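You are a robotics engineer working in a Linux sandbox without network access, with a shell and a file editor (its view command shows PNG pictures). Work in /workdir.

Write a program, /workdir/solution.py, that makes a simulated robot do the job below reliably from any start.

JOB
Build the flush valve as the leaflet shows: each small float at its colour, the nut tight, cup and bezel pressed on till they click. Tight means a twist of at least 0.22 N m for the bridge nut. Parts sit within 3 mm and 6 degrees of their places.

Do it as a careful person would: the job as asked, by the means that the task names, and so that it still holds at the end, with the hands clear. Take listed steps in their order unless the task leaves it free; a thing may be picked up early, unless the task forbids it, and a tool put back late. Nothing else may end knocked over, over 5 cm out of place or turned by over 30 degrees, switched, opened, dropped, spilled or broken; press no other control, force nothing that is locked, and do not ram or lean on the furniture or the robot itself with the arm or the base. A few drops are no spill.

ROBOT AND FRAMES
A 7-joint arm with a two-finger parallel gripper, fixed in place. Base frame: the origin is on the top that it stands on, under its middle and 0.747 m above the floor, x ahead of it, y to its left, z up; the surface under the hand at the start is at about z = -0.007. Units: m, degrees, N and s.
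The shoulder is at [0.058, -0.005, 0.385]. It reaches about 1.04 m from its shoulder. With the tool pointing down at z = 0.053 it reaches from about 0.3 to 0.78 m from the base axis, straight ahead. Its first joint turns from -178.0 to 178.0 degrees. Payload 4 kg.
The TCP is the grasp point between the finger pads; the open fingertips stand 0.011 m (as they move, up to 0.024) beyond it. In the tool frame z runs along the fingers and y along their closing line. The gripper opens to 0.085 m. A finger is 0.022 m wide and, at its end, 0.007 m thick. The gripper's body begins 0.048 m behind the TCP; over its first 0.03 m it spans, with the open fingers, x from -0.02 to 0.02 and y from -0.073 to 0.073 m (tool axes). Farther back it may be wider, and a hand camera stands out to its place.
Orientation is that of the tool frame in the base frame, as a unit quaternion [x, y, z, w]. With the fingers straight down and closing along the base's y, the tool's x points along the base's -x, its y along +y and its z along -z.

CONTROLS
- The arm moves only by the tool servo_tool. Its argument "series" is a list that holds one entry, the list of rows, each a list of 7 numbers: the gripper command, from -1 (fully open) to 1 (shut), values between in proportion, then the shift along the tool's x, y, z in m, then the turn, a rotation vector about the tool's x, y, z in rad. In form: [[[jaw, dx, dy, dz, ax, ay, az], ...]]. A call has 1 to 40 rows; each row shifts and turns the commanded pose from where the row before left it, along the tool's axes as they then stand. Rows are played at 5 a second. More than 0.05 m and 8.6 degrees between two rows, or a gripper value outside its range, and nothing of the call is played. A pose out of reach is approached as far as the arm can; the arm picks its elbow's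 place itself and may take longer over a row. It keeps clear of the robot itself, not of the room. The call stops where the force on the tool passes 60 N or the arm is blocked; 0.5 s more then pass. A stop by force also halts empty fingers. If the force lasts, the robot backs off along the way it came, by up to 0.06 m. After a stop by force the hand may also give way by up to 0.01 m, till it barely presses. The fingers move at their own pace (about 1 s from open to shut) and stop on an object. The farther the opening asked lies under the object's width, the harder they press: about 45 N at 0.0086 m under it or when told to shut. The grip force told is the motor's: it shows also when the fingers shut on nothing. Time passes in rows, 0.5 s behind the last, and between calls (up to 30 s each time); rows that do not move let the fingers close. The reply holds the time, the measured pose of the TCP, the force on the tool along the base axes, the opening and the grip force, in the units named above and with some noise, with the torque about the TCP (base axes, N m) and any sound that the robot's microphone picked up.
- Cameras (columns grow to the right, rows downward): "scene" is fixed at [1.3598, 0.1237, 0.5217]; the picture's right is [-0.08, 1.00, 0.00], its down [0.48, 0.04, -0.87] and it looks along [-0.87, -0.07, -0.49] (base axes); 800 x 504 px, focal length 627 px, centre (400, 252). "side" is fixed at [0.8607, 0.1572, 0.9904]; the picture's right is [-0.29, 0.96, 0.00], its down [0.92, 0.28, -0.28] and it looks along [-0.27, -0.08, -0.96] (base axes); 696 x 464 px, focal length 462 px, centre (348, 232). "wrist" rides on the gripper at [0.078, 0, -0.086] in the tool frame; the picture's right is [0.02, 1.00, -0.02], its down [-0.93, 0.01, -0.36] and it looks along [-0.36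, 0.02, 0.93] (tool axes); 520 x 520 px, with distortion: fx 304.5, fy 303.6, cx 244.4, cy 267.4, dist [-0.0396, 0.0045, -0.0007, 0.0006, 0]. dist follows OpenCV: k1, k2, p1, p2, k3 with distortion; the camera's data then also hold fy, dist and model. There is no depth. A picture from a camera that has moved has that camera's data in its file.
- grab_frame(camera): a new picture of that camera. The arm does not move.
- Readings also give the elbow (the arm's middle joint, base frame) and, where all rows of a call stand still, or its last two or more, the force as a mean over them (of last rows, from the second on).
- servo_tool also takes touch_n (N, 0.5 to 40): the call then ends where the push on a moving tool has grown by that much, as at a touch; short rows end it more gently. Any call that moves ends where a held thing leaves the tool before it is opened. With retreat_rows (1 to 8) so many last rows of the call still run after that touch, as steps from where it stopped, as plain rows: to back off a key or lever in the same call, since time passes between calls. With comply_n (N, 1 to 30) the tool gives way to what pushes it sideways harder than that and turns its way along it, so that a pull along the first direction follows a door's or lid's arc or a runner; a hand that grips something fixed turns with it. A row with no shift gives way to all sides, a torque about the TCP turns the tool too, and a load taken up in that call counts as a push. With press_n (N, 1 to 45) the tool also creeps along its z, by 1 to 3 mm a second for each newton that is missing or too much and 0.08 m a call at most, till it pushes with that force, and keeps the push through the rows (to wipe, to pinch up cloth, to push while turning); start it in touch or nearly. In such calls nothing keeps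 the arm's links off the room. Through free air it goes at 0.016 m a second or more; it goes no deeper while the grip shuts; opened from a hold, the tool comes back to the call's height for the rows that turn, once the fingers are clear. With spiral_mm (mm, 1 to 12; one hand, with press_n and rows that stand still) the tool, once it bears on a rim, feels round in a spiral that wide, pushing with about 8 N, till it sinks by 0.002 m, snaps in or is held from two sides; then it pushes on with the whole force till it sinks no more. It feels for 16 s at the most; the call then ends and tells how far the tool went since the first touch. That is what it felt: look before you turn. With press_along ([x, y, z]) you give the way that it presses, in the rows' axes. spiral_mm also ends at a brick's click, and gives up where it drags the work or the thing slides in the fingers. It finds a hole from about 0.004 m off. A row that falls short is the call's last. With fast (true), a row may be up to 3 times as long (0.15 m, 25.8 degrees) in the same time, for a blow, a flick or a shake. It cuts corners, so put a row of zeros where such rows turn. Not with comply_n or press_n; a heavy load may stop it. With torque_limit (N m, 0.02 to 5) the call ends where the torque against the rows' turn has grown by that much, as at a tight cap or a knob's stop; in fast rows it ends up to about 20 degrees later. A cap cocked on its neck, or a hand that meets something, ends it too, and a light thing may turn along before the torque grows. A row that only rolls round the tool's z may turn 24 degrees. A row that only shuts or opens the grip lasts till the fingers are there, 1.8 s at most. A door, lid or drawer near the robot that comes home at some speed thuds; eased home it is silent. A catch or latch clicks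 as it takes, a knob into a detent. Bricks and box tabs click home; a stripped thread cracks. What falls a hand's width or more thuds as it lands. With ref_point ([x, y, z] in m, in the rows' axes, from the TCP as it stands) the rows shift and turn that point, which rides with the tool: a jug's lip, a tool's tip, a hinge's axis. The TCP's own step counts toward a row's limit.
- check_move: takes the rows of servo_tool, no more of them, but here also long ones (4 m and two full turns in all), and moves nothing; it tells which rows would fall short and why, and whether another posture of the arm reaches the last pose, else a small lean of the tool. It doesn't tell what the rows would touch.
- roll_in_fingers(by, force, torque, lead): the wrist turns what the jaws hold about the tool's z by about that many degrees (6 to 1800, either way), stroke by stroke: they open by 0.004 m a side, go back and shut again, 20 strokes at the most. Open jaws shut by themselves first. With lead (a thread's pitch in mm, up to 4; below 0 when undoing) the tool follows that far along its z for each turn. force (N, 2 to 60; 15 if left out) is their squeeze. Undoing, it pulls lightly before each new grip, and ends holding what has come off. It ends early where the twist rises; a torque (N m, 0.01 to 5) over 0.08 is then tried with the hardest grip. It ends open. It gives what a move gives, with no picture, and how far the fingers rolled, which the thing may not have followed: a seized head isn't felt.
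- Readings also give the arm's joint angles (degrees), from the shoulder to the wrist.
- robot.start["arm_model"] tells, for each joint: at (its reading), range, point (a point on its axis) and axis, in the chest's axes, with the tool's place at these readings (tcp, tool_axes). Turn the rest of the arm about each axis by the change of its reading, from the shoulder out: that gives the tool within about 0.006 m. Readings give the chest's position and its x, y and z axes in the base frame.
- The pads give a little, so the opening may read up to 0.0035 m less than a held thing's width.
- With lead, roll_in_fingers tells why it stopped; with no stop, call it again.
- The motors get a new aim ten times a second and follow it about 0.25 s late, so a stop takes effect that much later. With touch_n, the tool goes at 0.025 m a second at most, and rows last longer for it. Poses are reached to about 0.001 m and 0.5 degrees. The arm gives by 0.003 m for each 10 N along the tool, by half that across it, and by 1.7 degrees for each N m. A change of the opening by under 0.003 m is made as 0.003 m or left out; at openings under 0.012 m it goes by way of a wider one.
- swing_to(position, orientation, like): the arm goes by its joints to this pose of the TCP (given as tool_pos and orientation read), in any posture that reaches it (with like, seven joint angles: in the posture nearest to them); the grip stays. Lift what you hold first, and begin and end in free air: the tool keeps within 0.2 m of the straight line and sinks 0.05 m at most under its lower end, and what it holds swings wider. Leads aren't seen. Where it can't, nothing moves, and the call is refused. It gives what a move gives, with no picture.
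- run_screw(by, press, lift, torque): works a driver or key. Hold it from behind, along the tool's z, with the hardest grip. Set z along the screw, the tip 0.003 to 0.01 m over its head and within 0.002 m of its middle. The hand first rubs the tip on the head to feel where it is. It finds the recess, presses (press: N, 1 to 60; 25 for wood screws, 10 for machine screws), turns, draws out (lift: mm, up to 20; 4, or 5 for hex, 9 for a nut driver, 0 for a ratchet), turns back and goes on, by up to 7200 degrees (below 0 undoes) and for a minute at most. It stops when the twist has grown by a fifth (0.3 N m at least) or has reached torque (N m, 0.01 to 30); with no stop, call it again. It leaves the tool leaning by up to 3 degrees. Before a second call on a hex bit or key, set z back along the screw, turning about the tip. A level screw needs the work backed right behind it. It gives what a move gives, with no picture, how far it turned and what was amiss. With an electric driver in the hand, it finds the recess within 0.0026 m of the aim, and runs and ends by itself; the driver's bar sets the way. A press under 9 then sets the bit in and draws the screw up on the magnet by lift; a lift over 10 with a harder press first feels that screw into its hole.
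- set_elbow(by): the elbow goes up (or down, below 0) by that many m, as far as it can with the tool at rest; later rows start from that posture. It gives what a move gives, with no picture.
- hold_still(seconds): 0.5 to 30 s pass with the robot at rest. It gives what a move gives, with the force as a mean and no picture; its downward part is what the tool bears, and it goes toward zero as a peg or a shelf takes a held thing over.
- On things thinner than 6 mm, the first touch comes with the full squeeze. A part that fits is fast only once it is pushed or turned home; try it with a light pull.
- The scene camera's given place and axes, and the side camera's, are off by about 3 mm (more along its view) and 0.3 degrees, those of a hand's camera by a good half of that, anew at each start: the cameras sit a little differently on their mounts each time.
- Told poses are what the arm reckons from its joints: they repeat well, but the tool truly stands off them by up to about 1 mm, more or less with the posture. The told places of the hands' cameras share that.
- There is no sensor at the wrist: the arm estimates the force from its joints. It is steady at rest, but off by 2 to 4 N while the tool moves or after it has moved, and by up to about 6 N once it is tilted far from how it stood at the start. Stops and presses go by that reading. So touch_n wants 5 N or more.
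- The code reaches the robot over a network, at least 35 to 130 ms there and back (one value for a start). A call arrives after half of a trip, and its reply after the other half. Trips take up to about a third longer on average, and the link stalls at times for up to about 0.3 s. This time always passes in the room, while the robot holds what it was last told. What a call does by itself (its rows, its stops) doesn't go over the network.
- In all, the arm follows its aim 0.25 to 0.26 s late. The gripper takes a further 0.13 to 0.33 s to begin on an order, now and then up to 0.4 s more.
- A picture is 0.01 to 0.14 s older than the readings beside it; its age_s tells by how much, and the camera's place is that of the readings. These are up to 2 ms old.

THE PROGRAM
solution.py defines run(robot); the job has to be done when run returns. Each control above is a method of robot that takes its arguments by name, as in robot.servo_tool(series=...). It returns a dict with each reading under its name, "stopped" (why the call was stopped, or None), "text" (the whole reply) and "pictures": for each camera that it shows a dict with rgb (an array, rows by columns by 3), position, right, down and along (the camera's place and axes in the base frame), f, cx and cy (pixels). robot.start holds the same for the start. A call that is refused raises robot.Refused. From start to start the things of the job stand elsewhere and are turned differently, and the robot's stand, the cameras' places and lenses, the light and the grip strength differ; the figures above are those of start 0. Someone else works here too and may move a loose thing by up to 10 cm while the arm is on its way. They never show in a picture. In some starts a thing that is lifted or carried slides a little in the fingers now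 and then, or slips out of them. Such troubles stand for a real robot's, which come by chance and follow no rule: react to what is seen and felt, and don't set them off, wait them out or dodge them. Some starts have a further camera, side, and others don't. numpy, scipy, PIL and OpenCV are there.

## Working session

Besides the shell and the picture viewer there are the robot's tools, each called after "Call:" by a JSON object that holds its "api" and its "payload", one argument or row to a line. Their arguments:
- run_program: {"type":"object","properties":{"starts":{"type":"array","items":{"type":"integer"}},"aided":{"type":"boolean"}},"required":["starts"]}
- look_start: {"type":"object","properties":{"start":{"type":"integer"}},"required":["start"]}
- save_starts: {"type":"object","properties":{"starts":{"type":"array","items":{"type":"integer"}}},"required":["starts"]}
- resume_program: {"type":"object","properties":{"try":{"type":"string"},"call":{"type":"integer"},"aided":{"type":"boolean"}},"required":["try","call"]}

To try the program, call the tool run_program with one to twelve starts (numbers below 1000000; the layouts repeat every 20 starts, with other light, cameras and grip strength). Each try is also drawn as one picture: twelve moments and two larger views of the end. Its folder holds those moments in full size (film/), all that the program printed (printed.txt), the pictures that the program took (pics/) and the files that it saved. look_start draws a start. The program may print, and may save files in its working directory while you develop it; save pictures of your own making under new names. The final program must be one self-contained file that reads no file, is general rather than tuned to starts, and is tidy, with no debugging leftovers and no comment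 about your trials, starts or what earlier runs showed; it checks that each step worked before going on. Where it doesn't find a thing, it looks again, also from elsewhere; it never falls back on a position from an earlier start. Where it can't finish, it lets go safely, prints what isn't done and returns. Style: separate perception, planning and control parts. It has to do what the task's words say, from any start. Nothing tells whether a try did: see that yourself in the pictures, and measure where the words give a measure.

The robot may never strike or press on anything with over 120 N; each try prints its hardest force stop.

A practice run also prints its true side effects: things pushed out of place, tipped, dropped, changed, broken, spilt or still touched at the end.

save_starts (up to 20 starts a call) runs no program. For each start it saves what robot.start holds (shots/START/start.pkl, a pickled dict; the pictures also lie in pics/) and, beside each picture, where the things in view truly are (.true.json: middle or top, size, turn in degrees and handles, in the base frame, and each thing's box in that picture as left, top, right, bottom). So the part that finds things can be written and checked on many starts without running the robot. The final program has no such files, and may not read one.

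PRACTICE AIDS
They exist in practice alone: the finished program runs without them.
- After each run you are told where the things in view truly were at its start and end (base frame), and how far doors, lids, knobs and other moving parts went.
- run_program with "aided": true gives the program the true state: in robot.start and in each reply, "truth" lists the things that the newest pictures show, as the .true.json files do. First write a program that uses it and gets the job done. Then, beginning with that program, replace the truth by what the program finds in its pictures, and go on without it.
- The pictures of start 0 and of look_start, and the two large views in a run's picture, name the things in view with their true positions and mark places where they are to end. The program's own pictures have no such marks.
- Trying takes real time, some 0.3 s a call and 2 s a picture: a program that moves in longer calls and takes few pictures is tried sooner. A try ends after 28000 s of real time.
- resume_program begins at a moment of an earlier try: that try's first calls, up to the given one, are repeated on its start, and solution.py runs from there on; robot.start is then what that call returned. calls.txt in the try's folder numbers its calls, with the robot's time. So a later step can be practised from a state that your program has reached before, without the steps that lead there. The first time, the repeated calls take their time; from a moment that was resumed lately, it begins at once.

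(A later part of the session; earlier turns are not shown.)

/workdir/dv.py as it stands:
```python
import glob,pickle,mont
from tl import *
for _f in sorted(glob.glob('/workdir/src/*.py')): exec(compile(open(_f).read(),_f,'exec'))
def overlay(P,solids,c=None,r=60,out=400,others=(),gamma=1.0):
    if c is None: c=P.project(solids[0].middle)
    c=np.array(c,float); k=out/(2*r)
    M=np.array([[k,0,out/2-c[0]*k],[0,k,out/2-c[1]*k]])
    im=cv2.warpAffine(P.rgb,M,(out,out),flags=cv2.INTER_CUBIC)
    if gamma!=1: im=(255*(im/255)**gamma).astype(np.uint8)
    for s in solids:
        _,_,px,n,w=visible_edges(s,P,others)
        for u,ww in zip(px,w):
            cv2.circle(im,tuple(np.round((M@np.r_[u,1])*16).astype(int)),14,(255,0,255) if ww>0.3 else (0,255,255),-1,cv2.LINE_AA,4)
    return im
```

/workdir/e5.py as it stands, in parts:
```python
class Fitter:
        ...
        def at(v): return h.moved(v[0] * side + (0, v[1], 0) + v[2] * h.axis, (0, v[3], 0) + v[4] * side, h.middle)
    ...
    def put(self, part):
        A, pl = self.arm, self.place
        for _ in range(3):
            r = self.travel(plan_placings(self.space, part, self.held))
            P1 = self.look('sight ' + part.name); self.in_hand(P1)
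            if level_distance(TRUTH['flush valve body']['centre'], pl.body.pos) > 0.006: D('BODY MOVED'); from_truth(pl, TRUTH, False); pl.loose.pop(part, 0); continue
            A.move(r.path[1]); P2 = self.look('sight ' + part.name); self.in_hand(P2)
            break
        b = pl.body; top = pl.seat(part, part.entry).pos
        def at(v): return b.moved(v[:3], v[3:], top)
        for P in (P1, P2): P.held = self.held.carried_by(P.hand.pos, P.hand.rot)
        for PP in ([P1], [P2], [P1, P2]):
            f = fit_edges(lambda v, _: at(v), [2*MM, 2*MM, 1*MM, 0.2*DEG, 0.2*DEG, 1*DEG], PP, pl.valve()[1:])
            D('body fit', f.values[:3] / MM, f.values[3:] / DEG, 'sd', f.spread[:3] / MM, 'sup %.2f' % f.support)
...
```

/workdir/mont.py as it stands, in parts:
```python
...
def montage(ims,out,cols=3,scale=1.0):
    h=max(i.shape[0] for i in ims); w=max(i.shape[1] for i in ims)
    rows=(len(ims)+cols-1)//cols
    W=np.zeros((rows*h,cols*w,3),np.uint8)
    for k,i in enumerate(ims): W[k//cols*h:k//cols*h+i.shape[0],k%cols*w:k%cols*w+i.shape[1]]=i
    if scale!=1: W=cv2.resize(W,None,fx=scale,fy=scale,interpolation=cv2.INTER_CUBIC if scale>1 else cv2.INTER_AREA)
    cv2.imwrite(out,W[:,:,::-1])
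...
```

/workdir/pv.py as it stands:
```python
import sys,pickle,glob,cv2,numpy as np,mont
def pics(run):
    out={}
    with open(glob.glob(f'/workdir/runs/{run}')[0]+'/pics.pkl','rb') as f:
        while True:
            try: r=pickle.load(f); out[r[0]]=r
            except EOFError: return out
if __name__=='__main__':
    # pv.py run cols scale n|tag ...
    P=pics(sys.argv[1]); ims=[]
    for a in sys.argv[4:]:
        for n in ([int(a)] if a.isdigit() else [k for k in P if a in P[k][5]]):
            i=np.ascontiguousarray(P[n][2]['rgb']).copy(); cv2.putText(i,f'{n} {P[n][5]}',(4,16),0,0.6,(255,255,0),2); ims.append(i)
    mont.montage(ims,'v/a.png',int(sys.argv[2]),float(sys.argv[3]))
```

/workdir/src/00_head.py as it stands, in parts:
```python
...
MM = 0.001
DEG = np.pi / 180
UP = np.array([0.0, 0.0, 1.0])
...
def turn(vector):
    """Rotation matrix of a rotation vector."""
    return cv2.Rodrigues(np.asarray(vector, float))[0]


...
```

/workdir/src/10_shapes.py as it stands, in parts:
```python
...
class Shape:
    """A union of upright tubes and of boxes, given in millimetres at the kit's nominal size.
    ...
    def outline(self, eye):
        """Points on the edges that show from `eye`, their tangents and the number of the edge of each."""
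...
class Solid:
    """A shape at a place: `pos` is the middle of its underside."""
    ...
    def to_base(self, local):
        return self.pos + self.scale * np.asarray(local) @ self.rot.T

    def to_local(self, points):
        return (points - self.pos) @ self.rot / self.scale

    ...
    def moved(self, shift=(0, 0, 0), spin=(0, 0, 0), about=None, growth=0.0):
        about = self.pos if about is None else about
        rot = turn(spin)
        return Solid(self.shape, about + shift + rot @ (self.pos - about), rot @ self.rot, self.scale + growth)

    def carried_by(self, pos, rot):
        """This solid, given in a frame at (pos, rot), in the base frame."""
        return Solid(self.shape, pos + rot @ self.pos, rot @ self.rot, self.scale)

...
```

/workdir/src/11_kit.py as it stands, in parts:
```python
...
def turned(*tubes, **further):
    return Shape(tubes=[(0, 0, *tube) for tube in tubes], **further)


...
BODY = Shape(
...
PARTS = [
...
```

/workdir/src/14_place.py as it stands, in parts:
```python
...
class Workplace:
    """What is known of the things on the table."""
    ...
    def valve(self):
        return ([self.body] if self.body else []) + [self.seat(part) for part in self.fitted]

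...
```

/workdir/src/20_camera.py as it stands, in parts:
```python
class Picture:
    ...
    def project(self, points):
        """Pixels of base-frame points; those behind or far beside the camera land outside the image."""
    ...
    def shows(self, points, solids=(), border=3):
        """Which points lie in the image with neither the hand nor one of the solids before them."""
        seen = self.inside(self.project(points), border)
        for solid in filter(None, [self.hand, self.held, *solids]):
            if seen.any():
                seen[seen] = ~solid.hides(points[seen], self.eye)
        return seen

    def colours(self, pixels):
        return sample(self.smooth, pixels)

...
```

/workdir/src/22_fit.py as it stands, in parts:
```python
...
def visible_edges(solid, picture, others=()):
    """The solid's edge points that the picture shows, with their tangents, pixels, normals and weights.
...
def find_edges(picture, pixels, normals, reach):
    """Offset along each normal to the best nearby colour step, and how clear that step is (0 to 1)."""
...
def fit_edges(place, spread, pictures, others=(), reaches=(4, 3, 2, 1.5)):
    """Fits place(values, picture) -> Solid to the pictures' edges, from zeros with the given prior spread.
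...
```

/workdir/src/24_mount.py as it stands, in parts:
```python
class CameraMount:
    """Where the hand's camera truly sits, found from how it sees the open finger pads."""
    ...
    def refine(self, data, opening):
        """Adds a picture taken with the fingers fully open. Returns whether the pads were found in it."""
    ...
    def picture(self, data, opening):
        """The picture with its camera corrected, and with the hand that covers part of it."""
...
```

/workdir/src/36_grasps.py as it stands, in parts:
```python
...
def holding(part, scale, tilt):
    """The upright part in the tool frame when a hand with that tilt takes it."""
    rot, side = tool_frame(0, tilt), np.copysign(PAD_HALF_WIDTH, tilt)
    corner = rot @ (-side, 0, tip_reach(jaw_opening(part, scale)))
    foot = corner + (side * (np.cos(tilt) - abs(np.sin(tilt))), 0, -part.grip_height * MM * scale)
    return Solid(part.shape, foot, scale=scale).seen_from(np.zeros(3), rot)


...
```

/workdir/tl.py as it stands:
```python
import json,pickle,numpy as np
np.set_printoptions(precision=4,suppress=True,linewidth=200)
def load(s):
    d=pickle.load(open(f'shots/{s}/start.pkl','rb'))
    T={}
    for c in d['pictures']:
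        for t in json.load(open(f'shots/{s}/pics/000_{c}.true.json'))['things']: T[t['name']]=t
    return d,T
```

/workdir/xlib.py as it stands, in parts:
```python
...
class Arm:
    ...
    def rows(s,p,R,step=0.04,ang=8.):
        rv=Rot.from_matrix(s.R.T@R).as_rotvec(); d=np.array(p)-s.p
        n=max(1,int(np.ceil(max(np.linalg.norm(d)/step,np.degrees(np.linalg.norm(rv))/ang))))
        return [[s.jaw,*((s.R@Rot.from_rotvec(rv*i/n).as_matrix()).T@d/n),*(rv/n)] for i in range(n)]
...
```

View /workdir/v/a.png

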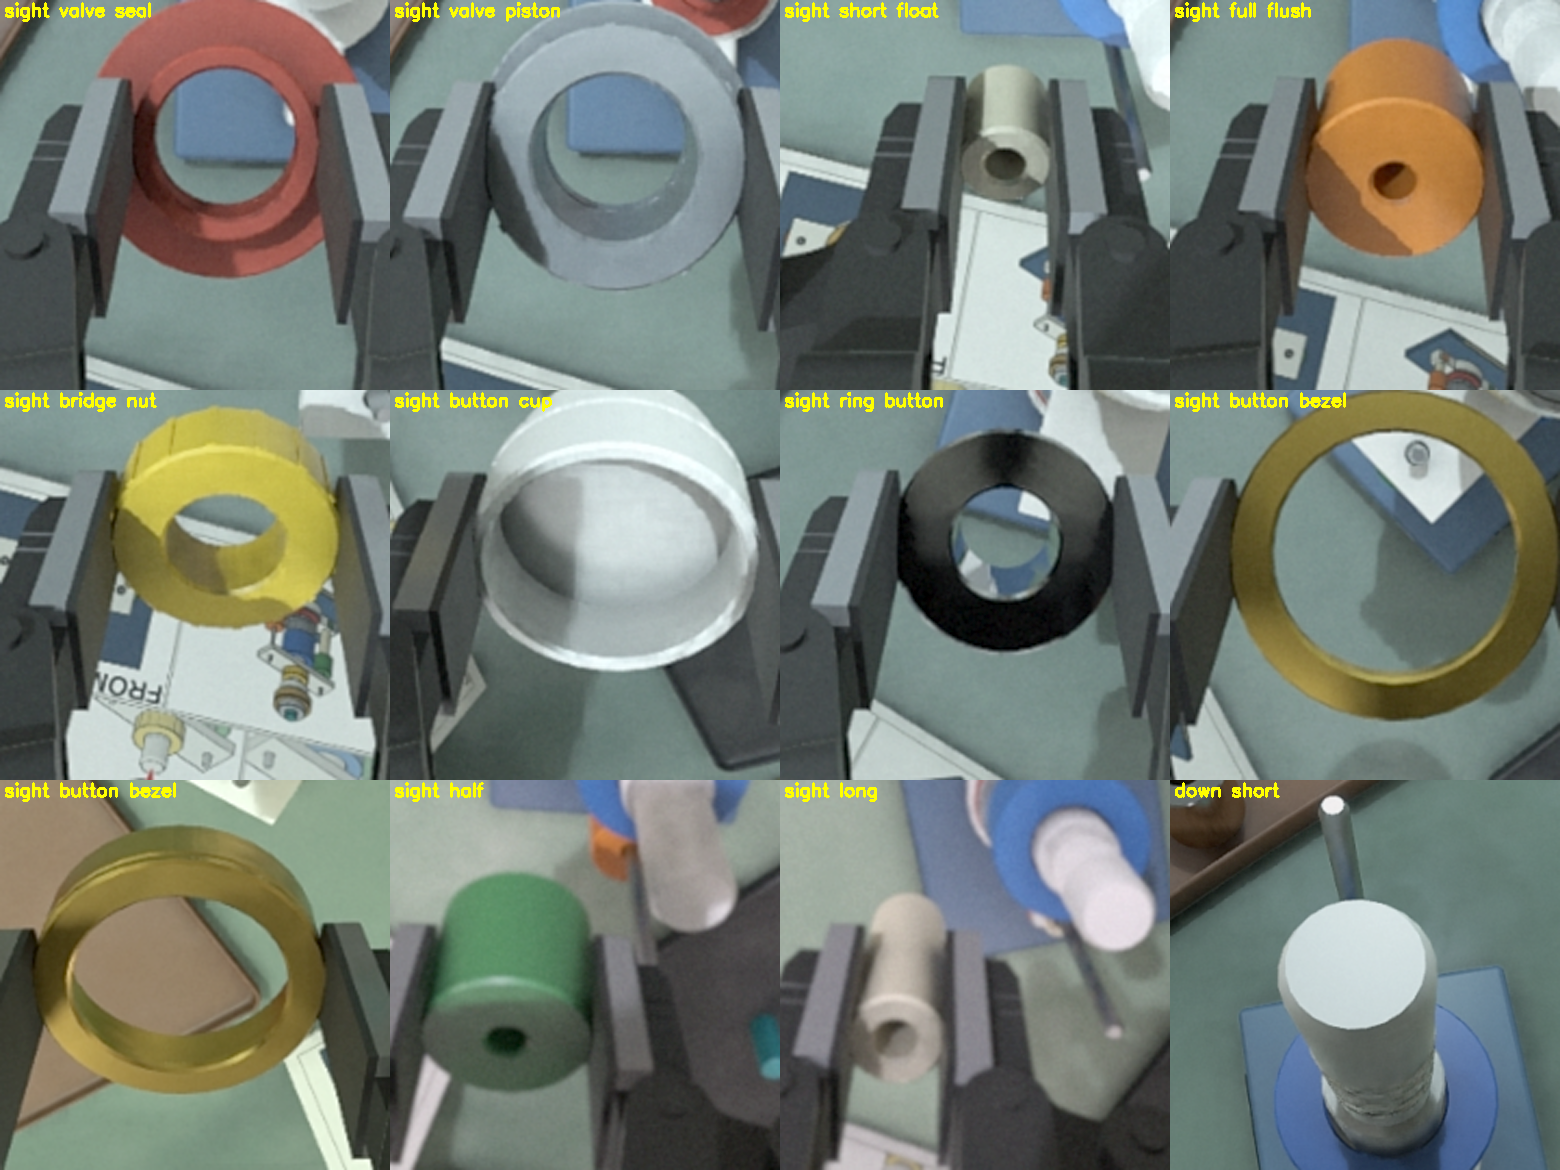

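```bash
cd /workdir && cat > data.py <<'E'
from dv import *
import pv,os
NOM={'flush valve body':(160,120,168),'valve bridge':(124,38,9),'main float':(52,52,40),'long float stop':(16,16,46),'valve seal':(56,56,13),'valve piston':(54,54,26),'button cup':(48,48,30),'half flush float':(30,30,28),'short float stop':(16,16,20),'bridge nut':(40,40,14)}
def true_scale(T):
    s=np.arange(0.9,1.08,0.0001); bad=sum((np.abs(np.outer(s,NOM[n])-np.array(T[n]['size'])*1000)>0.5).sum(1) for n in NOM if n in T)
    return s[bad==bad.min()].mean()
def tsolid(T,n,sh,sc): t=T[n]; return Solid(sh,np.array([*t['centre'][:2],t['foot_top_z'][0]]),turn(UP*t['yaw']*DEG),sc)
def run_data(run):
    "-> start, [(n,tag,Picture,truth)]"
    d=f'/workdir/runs/{run}'
    if os.path.exists(d+'/log.pkl'): st,log=pickle.load(open(d+'/log.pkl','rb')); L=[(i,l[0],l[1],l[2],l[3]) for i,l in enumerate(log)]
    else: st=pickle.load(open(d+'/start.pkl','rb')); L=[(r[0],r[5],r[2],r[3],r[4]) for r in pv.pics(run).values() if r[1]=='wrist']
    M=CameraMount(st['pictures']['wrist'],np.array(st['tool_pos']),Rotation.from_quat(st['orientation']).as_matrix()); M.refine(st['pictures']['wrist'],st['gripper_width'])
    return st,M,L
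E
cat > c5.py <<'E'
from data import *
import sys
def calibrate(make,p0,groups,pose_sd,rounds=4):
    names=list(p0); p=np.array([p0[k] for k in names],float); start=p.copy()
    for it in range(rounds):
        sh=make(**dict(zip(names,p))); shs=[make(**dict(zip(names,p+0.02*e))) for e in np.eye(len(p))]
        H=np.eye(len(p))/1.5**2; g=-(p-start)/1.5**2; sup=[];dz=[]
        for s0,pics,others in groups:
            s=replace(s0,shape=sh); at=lambda v,_=None: s.moved(v[:3],v[3:])
            f=fit_edges(at,pose_sd,pics,others,reaches=(3,2,1.5)); sup.append(f.support); so=at(f.values); dz.append(f.values[2]/MM)
            if f.support<0.4: continue
            J=[];R=[];W=[]
            for P in pics:
                loc,_,px,nr,w=visible_edges(so,P,others)
                if len(loc)<6: continue
                off,cl=find_edges(P,px,nr,2); cols=[]
                for e in np.eye(6): cols.append(((P.project(at(f.values+0.01*e*pose_sd).to_base(loc))-px)*nr).sum(1)/0.01)
                for s2 in shs:
                    l2=s2.outline(so.to_local(P.eye))[0]; d,i=cKDTree(l2).query(loc)
                    cols.append(np.where(d<0.06*MM,((P.project(so.to_base(l2[i]))-px)*nr).sum(1)/0.02,0))
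                J.append(np.stack(cols,1)); R.append(off); W.append(w*cl/(1+(off/0.8)**2)**2)
            J,R,W=map(np.concatenate,(J,R,W)); W=W*0.3; A=J.T@(J*W[:,None]); b=J.T@(W*R); A[:6,:6]+=np.eye(6); b[:6]-=f.values/pose_sd
            K=A[6:,:6]@np.linalg.inv(A[:6,:6]); H+=A[6:,6:]-K@A[:6,6:]; g+=b[6:]-K@b[:6]
        p+=np.linalg.solve(H,g)
        if it in(0,rounds-1): print('  sup %.3f dz %.2f±%.2f'%(np.mean(sup),np.mean(dz),np.std(dz)),len(groups))
    print('  '+', '.join('%s=%.2f(%.2f)'%x for x in zip(names,p,np.sqrt(np.diag(np.linalg.inv(H))))))
RUNS=[os.path.basename(r) for r in sorted(glob.glob('runs/009_*')+glob.glob('runs/010_*'))]; SURV=['005_start%d'%s for s in range(20,30)]
if sys.argv[1]=='body':
    G=[]
    for r in SURV+RUNS:
        st,M,L=run_data(r); sc=true_scale(L[-1][4])
        for k,tag in [(0,'body')]+[(k,'sight '+p.name) for k,p in enumerate(PARTS[:4])]:
            l=[x for x in L if x[1]==tag]
            if len(l)!=2 or l[0][4]['flush valve body']['centre']!=l[1][4]['flush valve body']['centre']: continue
            pl=Workplace(); pl.scale=sc; pl.body=tsolid(l[0][4],'flush valve body',BODY,sc); pl.fitted=PARTS[:k]; pics=[M.picture(x[2],x[3]) for x in l]
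            if tag!='body':
                for P in pics: P.held=holding(PARTS[k],sc,np.arcsin(P.hand.rot[2,0])).carried_by(P.hand.pos,P.hand.rot)
            G.append((pl.body,pics,pl.valve()[1:]))
    def make(px,py,pz,pr,dr,dz,ax,ay,az,ar,tr,sz,nr,nz,ntr,ntz,rx,rr,rz,rtr,rtz):
        return Shape(tubes=[(0,0,0,dr,pz,dz),(0,0,0,tr,dz,sz,0.01),(0,0,0,nr,sz,nz,0.01),(-rx,0,0,rr,az,rz,.01),(rx,0,0,rr,az,rz,.01)],boxes=[(-px,px,-py,py,0,pz,pr),(-ax,ax,-ay,ay,pz,az,ar)],circles=[(0,0,ntz,ntr),(-rx,0,rtz,rtr),(rx,0,rtz,rtr)])
    calibrate(make,dict(px=79.5,py=59.5,pz=13,pr=3,dr=31,dz=31,ax=62,ay=12,az=31,ar=2,tr=13,sz=120,nr=10,nz=166,ntr=8.3,ntz=168,rx=50,rr=3,rz=134,rtr=2,rtz=137),G,np.array([MM,MM,0.5*MM,.1*DEG,.1*DEG,.5*DEG]),6)
else:
    G={p:[] for p in PARTS}
    for r in RUNS:
        st,M,L=run_data(r); sc=true_scale(L[-1][4])
        for p in PARTS:
            l=[[x for x in L if x[1]==t+p.name][-1:] for t in ('hover ','low ')]; l=l[0]+l[1]
            if len(l)==2: s=tsolid(l[1][4],p.name,p.shape,sc); G[p].append((s,[M.picture(x[2],x[3]) for x in l],[]))
    one=lambda b,r,h: turned((b,r,0,h))
    spec=[(lambda b,r,f,c,cz,h: turned((b,r,0,f),(b,c,cz,h)),dict(b=13.7,r=28,f=3,c=18,cz=5,h=13)),
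     (lambda b,r,f,c,h: turned((b,r,0,f),(b,c,f,h)),dict(b=13.7,r=27,f=5,c=22,h=26)),(one,dict(b=13.7,r=26,h=40)),(one,dict(b=3.5,r=8,h=20)),(one,dict(b=3.5,r=8,h=46)),(one,dict(b=3.5,r=15,h=28)),(one,dict(b=3.5,r=15,h=28)),
     (lambda x,y,h,c,r,o: Shape(boxes=[(-x,x,-y,y,0,h)],circles=[(0,0,h,c),(-o,0,h,r),(o,0,h,r)]),dict(x=62,y=19,h=9,c=10.7,r=3.7,o=50)),(one,dict(b=10.4,r=20,h=14)),
     (lambda r0,m,b,r,h: turned((0,r0,0,m),(b,r,m,h)),dict(r0=21,m=15,b=21.1,r=24,h=30)),(one,dict(b=9.6,r=20.2,h=26)),(lambda r,h:turned((0,r,0,h)),dict(r=8.75,h=34)),
     (lambda b,r,r2,m,h: turned((24.5,r,0,m),(b,r2,m,h)),dict(b=21.3,r=28.5,r2=28,m=12,h=15))]
    for p,(mk,p0) in zip(PARTS,spec):
        print(p.name); calibrate(mk,p0,G[p],np.array([MM,MM,0.3*MM,.01*DEG,.01*DEG,.5*DEG]))
E
(python3 c5.py body > /tmp/b.txt &  python3 c5.py parts; wait; cat /tmp/b.txt)
```

```text
valve seal
  sup 0.669 dz -0.22±0.05 8
  sup 0.840 dz -0.01±0.06 8
  b=13.89(0.06), r=27.75(0.11), f=3.41(0.68), c=17.56(0.08), cz=6.22(1.15), h=12.38(0.63)
valve piston
  sup 0.863 dz -0.15±0.07 8
  sup 0.883 dz -0.00±0.09 8
  b=13.70(0.04), r=27.00(0.11), f=4.66(0.79), c=21.77(0.07), h=25.59(0.41)
main float
  sup 0.909 dz -0.36±0.14 8
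  sup 0.948 dz -0.01±0.13 8
  b=13.73(0.04), r=25.83(0.08), h=39.27(0.45)
short float stop
  sup 0.910 dz -0.05±0.04 8
  sup 0.928 dz -0.00±0.03 8
  b=3.48(0.06), r=8.02(0.05), h=18.93(0.42)
long float stop
  sup 0.938 dz -0.04±0.02 8
  sup 0.933 dz -0.01±0.03 8
  b=3.49(0.06), r=7.94(0.06), h=45.56(0.68)
full flush float
  sup 0.901 dz -0.13±0.05 8
  sup 0.943 dz 0.00±0.06 8
  b=3.51(0.06), r=14.90(0.06), h=27.57(0.56)
half flush float
  sup 0.881 dz -0.16±0.06 8
  sup 0.927 dz -0.00±0.09 8
  b=3.50(0.06), r=14.91(0.05), h=27.18(0.32)
valve bridge
  sup 0.975 dz -0.24±0.28 7
  sup 0.985 dz 0.04±0.28 7
  x=61.91(0.09), y=18.97(0.04), h=8.75(0.17), c=10.71(0.05), r=3.72(0.05), o=49.95(0.09)
bridge nut
  sup 0.824 dz -0.20±0.08 7
  sup 0.928 dz 0.07±0.12 7
  b=10.49(0.04), r=20.01(0.04), h=13.00(0.14)
button cup
  sup 0.708 dz -0.24±0.15 7
  sup 0.805 dz -0.02±0.16 7
  r0=21.21(0.11), m=15.27(0.39), b=21.16(0.06), r=24.07(0.06), h=28.72(0.28)
ring button
  sup 0.692 dz -0.13±0.08 7
  sup 0.822 dz -0.01±0.10 7
  b=9.53(0.05), r=20.09(0.09), h=24.16(0.64)
centre button
  sup 0.915 dz -0.01±0.02 5
  sup 0.915 dz -0.00±0.02 5
  r=8.70(0.09), h=34.02(1.23)
button bezel
  sup 0.647 dz -0.17±0.11 5
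  sup 0.740 dz 0.06±0.18 5
  b=21.32(0.07), r=27.98(0.12), r2=27.81(0.08), m=12.99(0.41), h=14.89(0.28)
  sup 0.665 dz -0.19±0.41 41
  sup 0.858 dz -0.01±0.44 41
  px=78.18(0.07), py=58.29(0.07), pz=15.30(0.33), pr=4.98(0.49), dr=31.07(0.04), dz=30.85(0.23), ax=61.45(0.09), ay=11.45(0.09), az=32.27(0.31), ar=2.49(0.51), tr=12.91(0.04), sz=122.02(0.18), nr=10.08(0.03), nz=165.05(0.16), ntr=8.68(0.03), ntz=167.85(0.12), rx=49.93(0.03), rr=2.91(0.03), rz=134.99(0.33), rtr=1.89(0.04), rtz=139.36(0.14)
```

```bash
cd /workdir && cat > c6.py <<'E'
from data import *
RUNS=[os.path.basename(r) for r in sorted(glob.glob('runs/009_*')+glob.glob('runs/010_*'))]; SURV=['005_start%d'%s for s in range(20,30)]
C={p.name:[] for p in PARTS}; C['plate']=[];C['arm']=[];C['table']=[]; rows=[]
for r in SURV+RUNS:
    st,M,L=run_data(r); sc=true_scale(L[-1][4]); row={k:[] for k in C}
    for n,tag,d,w,T in L:
        if not (tag in('over','body','float tray','button tray') or tag.startswith('hover')): continue
        P=M.picture(d,w); a=np.linspace(0,6.28,24); ring=np.c_[np.cos(a),np.sin(a),0*a]
        B=tsolid(T,'flush valve body',BODY,sc); S={'plate':B.to_base(ring*.05+.014*UP),'arm':B.to_base(ring*.022+.031*UP),'table':B.to_base(ring*.11)} if not tag.startswith('hover') else {}
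        for p in PARTS:
            if p.name not in T or T[p.name]['foot_top_z'][0]>0.01 or T[p.name]['tilt']>3: continue
            rr=(p.shape.tubes[-1,2]+p.shape.tubes[-1,3])/2 if p.is_round else .015; S[p.name]=tsolid(T,p.name,p.shape,sc).to_base(ring*rr+UP*p.shape.height)
        for k,pts in S.items():
            if P.shows(pts,border=30).all() and P.project(pts)[:,1].max()<430: row[k].append(np.median(P.colours(P.project(pts)),0))
    rows.append(row)
    for k in C: C[k]+=row[k]
W=np.zeros((len(rows)*30,len(C)*84,3),np.uint8)
for i,row in enumerate(rows):
    for j,k in enumerate(C):
        for m,c in enumerate(row[k][:8]): W[i*30:i*30+28,j*84+m*10:j*84+m*10+10]=c
mont.montage([W],'v/a.png',1)
for k,v in C.items():
    v=np.array(v); l=np.log(v+10); l-=l.mean(1,keepdims=True); d=np.linalg.norm(l-np.median(l,0),axis=1)
    print('%-17s'%k,np.median(v,0).round(),'max',np.percentile(v.max(1),[0,10,90]).round(),'chroma %.2f'%np.linalg.norm(np.median(l,0)),'dev',np.percentile(d,[50,90,100]).round(2))
E
python3 c6.py
```

```text
valve seal        [150.  66.  54.] max [129. 134. 188.] chroma 0.70 dev [0.09 0.18 0.25]
valve piston      [140. 156. 156.] max [107. 140. 199.] chroma 0.07 dev [0.04 0.17 0.2 ]
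main float        [ 68. 120. 190.] max [117. 156. 252.] chroma 0.67 dev [0.1  0.24 0.4 ]
short float stop  [206. 204. 184.] max [138. 174. 242.] chroma 0.07 dev [0.04 0.13 0.17]
long float stop   [217. 216. 199.] max [132. 187. 252.] chroma 0.05 dev [0.04 0.1  0.16]
full flush float  [212. 133.  60.] max [150. 189. 251.] chroma 0.84 dev [0.12 0.32 0.51]
half flush float  [ 84. 153.  98.] max [109. 131. 180.] chroma 0.38 dev [0.08 0.19 0.26]
valve bridge      [229. 237. 238.] max [163. 205. 254.] chroma 0.02 dev [0.04 0.08 0.18]
bridge nut        [228. 211.  83.] max [172. 188. 254.] chroma 0.72 dev [0.12 0.4  0.58]
button cup        [192. 197. 193.] max [126. 171. 240.] chroma 0.03 dev [0.03 0.14 0.2 ]
ring button       [85. 94. 84.] max [ 19.  40. 153.] chroma 0.04 dev [0.06 0.18 0.23]
centre button     [ 65. 153. 154.] max [ 98. 130. 201.] chroma 0.62 dev [0.11 0.25 0.39]
button bezel      [218. 208. 106.] max [103. 132. 254.] chroma 0.47 dev [0.18 0.45 0.49]
plate             [ 88. 118. 144.] max [103. 126. 176.] chroma 0.31 dev [0.05 0.16 0.23]
arm               [205. 215. 205.] max [171. 195. 254.] chroma 0.03 dev [0.04 0.11 0.17]
table             [112. 135. 119.] max [107. 120. 176.] chroma 0.14 dev [0.08 0.17 0.23]
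```

View /workdir/v/a.png

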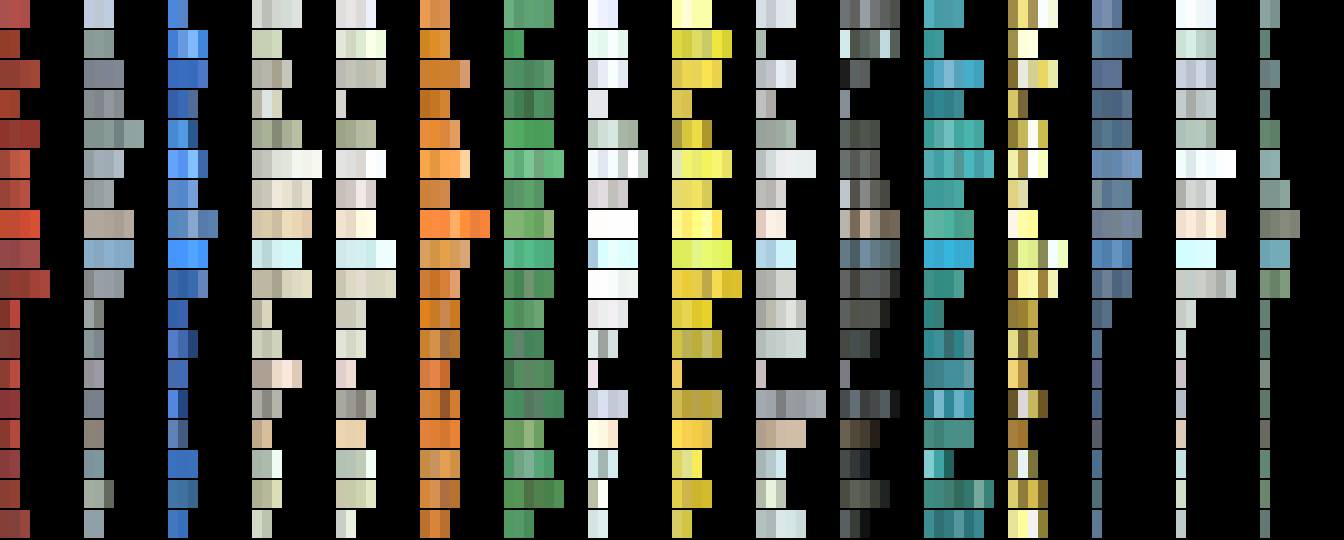

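```bash
cd /workdir && ls && wc -l src/*.py *.py && cat src/00_head.py src/10_shapes.py src/11_kit.py
```

```text
c1.py
c2.py
c3.py
c4.py
c5.py
c6.py
data.py
dbg.py
dv.py
e1.py
e2.py
e3.py
e4.py
e5.py
e6.py
lg.sh
log.txt
mont.py
p1.py
p2.py
pics
pv.py
runs
shots
solution.py
src
start0
tl.py
truthplace.py
v
xlib.py
z1.py
    49 src/00_head.py
   147 src/10_shapes.py
    61 src/11_kit.py
    35 src/12_hand.py
    39 src/14_place.py
    69 src/20_camera.py
   101 src/22_fit.py
    44 src/24_mount.py
   100 src/30_kinematics.py
   136 src/32_space.py
    17 src/34_views.py
    67 src/36_grasps.py
    73 src/40_arm.py
    29 c1.py
    50 c2.py
    14 c3.py
    22 c4.py
    56 c5.py
    24 c6.py
    14 data.py
    23 dbg.py
    14 dv.py
    17 e1.py
    28 e2.py
    24 e3.py
    36 e4.py
   115 e5.py
   142 e6.py
    13 mont.py
    17 p1.py
     9 p2.py
    14 pv.py
  1089 solution.py
     8 tl.py
    13 truthplace.py
    71 xlib.py
     8 z1.py
  2788 total
"""Builds the flush valve from its loose parts, in the leaflet's order.

The file has four parts:
  models      the shapes of the kit and of the hand
  perception  finds and measures those shapes in pictures
  planning    chooses grasps, views and arm postures that are clear of everything
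  control     moves the arm and runs the steps, checking each before the next

Lengths are in metres and angles in radians, unless a name says otherwise.
"""
import copy
from dataclasses import dataclass, field, replace
from itertools import islice

import cv2
import numpy as np
from scipy.spatial import cKDTree
from scipy.spatial.transform import Rotation

MM = 0.001
DEG = np.pi / 180
UP = np.array([0.0, 0.0, 1.0])
FLAT = np.array([1.0, 1.0, 0.0])
PIXEL_SHIFT = 0.5


def turn(vector):
    """Rotation matrix of a rotation vector."""
    return cv2.Rodrigues(np.asarray(vector, float))[0]


def turn_vector(matrix):
    return Rotation.from_matrix(matrix).as_rotvec()


def unit(vectors):
    return vectors / np.maximum(np.linalg.norm(vectors, axis=-1, keepdims=True), 1e-12)


def wrap(angle):
    return (angle + np.pi) % (2 * np.pi) - np.pi


def bearing(vector):
    return float(np.arctan2(vector[1], vector[0]))


def level_distance(a, b):
    return float(np.hypot(a[0] - b[0], a[1] - b[1]))


# ======================================================================================================
# Models
# ======================================================================================================

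class Shape:
    """A union of upright tubes and of boxes, given in millimetres at the kit's nominal size.

    tubes: (x, y, bore radius, outer radius, bottom, top) and boxes: (x0, x1, y0, y1, z0, z1); a seventh
    number rounds the top edge. circles: (x, y, z, radius) and lines: (start, end) are further edges.
    """

    def __init__(self, tubes=(), boxes=(), circles=(), lines=()):
        tubes, boxes = (np.array([(*row, 0)[:7] for row in rows], float).reshape(-1, 7) * MM for rows in (tubes, boxes))
        self.tubes, self.boxes = tubes[:, :6], boxes[:, :6].reshape(-1, 3, 2)
        rings = [(*circle, 0) for circle in np.array(circles, float).reshape(-1, 4) * MM]
        for x, y, bore, outer, bottom, top, rounding in tubes:
            rings += [(x, y, top, outer, rounding), (x, y, bottom, outer, 0)]
            rings += [(x, y, z, bore, 0) for z in (top, bottom) if bore > 0]
        self.rings = [ring for ring in rings if rings.count(ring) == 1]
        self.lines = [(start, end, 0) for start, end in np.array(lines, float).reshape(-1, 2, 3) * MM]
        for x0, x1, y0, y1, z0, z1, rounding in boxes:
            corners = [(x0, y0), (x1, y0), (x1, y1), (x0, y1)]
            for a, b in zip(corners, corners[1:] + corners[:1]):
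                self.lines += [(np.array([*a, z1]), np.array([*b, z1]), rounding),
                               (np.array([*a, z0]), np.array([*b, z0]), 0)]
        self.height = max([*self.tubes[:, 5], *self.boxes[:, 2, 1]], default=0.0)
        self.radius = max([*self.tubes[:, 3], *np.hypot(self.boxes[:, 0, 1], self.boxes[:, 1, 1])], default=0.0)
        self.extent = max([*(np.hypot(np.hypot(*self.tubes[:, :2].T) + self.tubes[:, 3], self.tubes[:, 5])),
                           *np.linalg.norm(np.abs(self.boxes).max(2), axis=1)], default=0.0)

    def outline(self, eye):
        """Points on the edges that show from `eye`, their tangents and the number of the edge of each."""
        edges = []
        for x, y, z, r, rounding in self.rings:
            angles = np.linspace(0, 2 * np.pi, int(np.clip(r / MM * 5, 20, 72)), endpoint=False)
            cos, sin, zero = np.cos(angles), np.sin(angles), 0 * angles
            edges.append((np.stack([x + r * cos, y + r * sin, z + zero], 1), np.stack([-sin, cos, zero], 1), rounding))
        lines = list(self.lines)
        for x, y, _, r, bottom, top in self.tubes:
            away = level_distance(eye, (x, y))
            for side in (-1, 1) if away > 1.2 * r else ():
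                angle = bearing(eye[:2] - (x, y)) + side * np.arccos(r / away)
                foot = np.array([x + r * np.cos(angle), y + r * np.sin(angle), 0])
                lines.append((foot + bottom * UP, foot + top * UP, 0))
        for start, end, rounding in lines:
            count = int(np.clip(np.linalg.norm(end - start) / (1.5 * MM), 3, 36))
            share = (np.arange(count)[:, None] + 1) / (count + 1)
            edges.append((start + share * (end - start), np.tile(unit(end - start), (count, 1)), rounding))
        points, tangents = np.vstack([edge[0] for edge in edges]), np.vstack([edge[1] for edge in edges])
        numbers = np.repeat(np.arange(len(edges)), [len(edge[0]) for edge in edges])
        rounding = np.array([edge[2] for edge in edges])[numbers]
        seen = ~self.hides(points, eye, -0.15 * MM) & ~self.hides(points + unit(eye - points) * MM, eye, -0.01 * MM)
        # A rounded edge shows only on the far side, where the line of sight grazes it.
        outward, grazed = np.cross(tangents, UP), unit(np.cross(tangents, eye - points))
        seen &= (rounding == 0) | (grazed[:, 2] > 0)
        points = points + rounding[:, None] * (grazed - outward - UP)
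        return points[seen], tangents[seen], numbers[seen]

    def hides(self, points, eye, grow):
        """Whether the shape, grown by a margin, lies between each point and the eye."""
        rays = eye - points
        rays = np.where(np.abs(rays) < 1e-9, 1e-9, rays)
        hidden = np.zeros(len(points), bool)
        for x, y, bore, outer, bottom, top in self.tubes:
            spans = (np.array([bottom - grow, top + grow]) - points[:, 2:]) / rays[:, 2:]
            first, last = np.maximum(spans.min(1), 0), np.minimum(spans.max(1), 1)
            start, slope = points[:, :2] - (x, y), rays[:, :2]
            nearest = np.clip(-(start * slope).sum(1) / (slope * slope).sum(1), first, last)
            near, a, b = (np.linalg.norm(start + slope * t[:, None], axis=1) for t in (nearest, first, last))
            hidden |= (first < last) & (near < outer + grow) & ((np.maximum(a, b) > bore - grow) | (bore == 0))
        for box in self.boxes:
            spans = (box + (-grow, grow) - points[:, :, None]) / rays[:, :, None]
            hidden |= np.maximum(spans.min(2).max(1), 0) < np.minimum(spans.max(2).min(1), 1)
        return hidden

    def distance(self, points):
        """Distance of points from the shape with its bores filled; below zero inside."""
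        best = np.full(points.shape[:-1], np.inf)
        for x, y, _, outer, bottom, top in self.tubes:
            side = np.hypot(points[..., 0] - x, points[..., 1] - y) - outer
            end = np.abs(points[..., 2] - (bottom + top) / 2) - (top - bottom) / 2
            outside = np.hypot(np.maximum(side, 0), np.maximum(end, 0))
            best = np.minimum(best, outside + np.minimum(np.maximum(side, end), 0))
        for box in self.boxes:
            over = np.abs(points - box.mean(1)) - (box[:, 1] - box[:, 0]) / 2
            best = np.minimum(best, np.linalg.norm(np.maximum(over, 0), axis=-1) + np.minimum(over.max(-1), 0))
        return best


@dataclass
class Solid:
    """A shape at a place: `pos` is the middle of its underside."""
    shape: Shape
    pos: np.ndarray
    rot: np.ndarray = field(default_factory=lambda: np.eye(3))
    scale: float = 1.0

    def to_base(self, local):
        return self.pos + self.scale * np.asarray(local) @ self.rot.T

    def to_local(self, points):
        return (points - self.pos) @ self.rot / self.scale

    def hides(self, points, eye):
        return self.shape.hides(self.to_local(points), self.to_local(eye), 1.2 * MM)

    def distance(self, points):
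        return self.scale * self.shape.distance(self.to_local(points))

    def moved(self, shift=(0, 0, 0), spin=(0, 0, 0), about=None, growth=0.0):
        about = self.pos if about is None else about
        rot = turn(spin)
        return Solid(self.shape, about + shift + rot @ (self.pos - about), rot @ self.rot, self.scale + growth)

    def carried_by(self, pos, rot):
        """This solid, given in a frame at (pos, rot), in the base frame."""
        return Solid(self.shape, pos + rot @ self.pos, rot @ self.rot, self.scale)

    def seen_from(self, pos, rot):
        """This solid in the frame at (pos, rot)."""
        return Solid(self.shape, rot.T @ (self.pos - pos), rot.T @ self.rot, self.scale)

    @property
    def height(self):
        return self.scale * self.shape.height

    @property
    def radius(self):
        return self.scale * self.shape.radius

    @property
    def axis(self):
        return self.rot[:, 2]

    @property
    def middle(self):
        return self.pos + self.axis * self.height / 2

    @property
    def top(self):
        return self.pos + self.axis * self.height

    @property
    def yaw(self):
        return bearing(self.rot[:, 0])


@dataclass(eq=False)
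class Part:
    """A part of the kit. Its sizes are millimetres at the kit's nominal size.

    post: what it goes onto, the tube or the rod at a colour mark. entry and seat: the height of its underside
    over the body's where it first meets the valve, and where it ends. width and grip_height: how wide it is
    where the pads take it, and how far down on it they reach. best_tilt: the hand's tilt that suits it best.
    """
    name: str
    shape: Shape
    colour: tuple
    post: str
    entry: float
    seat: float
    width: float
    grip_height: float
    best_tilt: float = 30 * DEG
    fastening: str = "loose"

    @property
    def is_round(self):
        return not len(self.shape.boxes)


def turned(*tubes, **further):
    return Shape(tubes=[(0, 0, *tube) for tube in tubes], **further)


ROD_OFFSET, ROD_TOP, SHOULDER_TOP, NECK_TOP = 50, 136.5, 122, 168
BODY = Shape(
    tubes=[(0, 0, 0, 31, 13, 32, 2), (0, 0, 0, 13, 32, SHOULDER_TOP, 1.5), (0, 0, 0, 10, SHOULDER_TOP, NECK_TOP, 3),
           (-ROD_OFFSET, 0, 0, 3, 32, ROD_TOP, 1.8), (ROD_OFFSET, 0, 0, 3, 32, ROD_TOP, 1.8)],
    boxes=[(-79, 79, -59, 59, 0, 13, 3), (-62, 62, -12, 12, 13, 32, 3)])
BRIDGE = Shape(boxes=[(-62, 62, -19, 19, 0, 9)], circles=[(0, 0, 9, 10.7), (-50, 0, 9, 3.7), (50, 0, 9, 3.7)])
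PARTS = [
    Part("valve seal", turned((13.7, 28, 0, 4), (13.7, 18, 4, 13)), (200, 70, 65), "tube", NECK_TOP, 32, 36, 7),
    Part("valve piston", turned((13.7, 27, 0, 5), (13.7, 22, 5, 26)), (140, 145, 155), "tube", NECK_TOP, 45, 44, 8),
    Part("main float", turned((13.7, 26, 0, 40)), (65, 120, 200), "tube", NECK_TOP, 71, 52, 16),
    Part("short float stop", turned((3.5, 8, 0, 20)), (235, 230, 210), "orange", ROD_TOP, 32, 16, 5),
    Part("long float stop", turned((3.5, 8, 0, 46)), (235, 230, 210), "green", ROD_TOP, 32, 16, 20),
    Part("full flush float", turned((3.5, 15, 0, 28)), (235, 140, 70), "orange", ROD_TOP, 52, 30, 8),
    Part("half flush float", turned((3.5, 15, 0, 28)), (85, 160, 100), "green", ROD_TOP, 78, 30, 8),
    Part("valve bridge", BRIDGE, (235, 235, 235), "tube", NECK_TOP, SHOULDER_TOP, 38, 2.5, 0),
    Part("bridge nut", turned((10.4, 20, 0, 14)), (245, 215, 90), "tube", NECK_TOP, 131, 40, 3, 0, "screwed"),
    Part("button cup", turned((0, 21, 0, 15), (21, 24, 15, 30)), (235, 235, 235), "tube", NECK_TOP, 156, 48, 13, 0, "pressed"),
    Part("ring button", turned((9.6, 20.2, 0, 26)), (110, 110, 110), "tube", 186, 171, 40.4, 15),
    Part("centre button", turned((0, 8.75, 0, 34)), (60, 150, 160), "tube", 197, 171, 17.5, 21),
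    Part("button bezel", turned((24.5, 28.5, 0, 12), (21.3, 28, 12, 15)), (215, 180, 80), "tube", 197, 174, 57, 3, 0, "pressed"),
]
LEAFLET = Shape(boxes=[(-210, 210, 0, 297, -1, 0)])
LEAFLET_SLOPE = 62 * DEG
ROBOT_STAND = Shape(boxes=[(-130, 130, -130, 210, 0, 100)], tubes=[(60, 0, 0, 50, 100, 430), (-30, 160, 0, 32, 100, 900)])
TRAY_FLOOR, TRAY_RIM = 3.8 * MM, 13 * MM


def tray_rim(half_width, half_length):
    """The four walls of a tray."""
    x, y, top = half_width / MM, half_length / MM, TRAY_RIM / MM
    return Shape(boxes=[(-x, x, -y, 5 - y, 0, top), (-x, x, y - 5, y, 0, top), (-x, 5 - x, -y, y, 0, top), (x - 5, x, -y, y, 0, top)])
```

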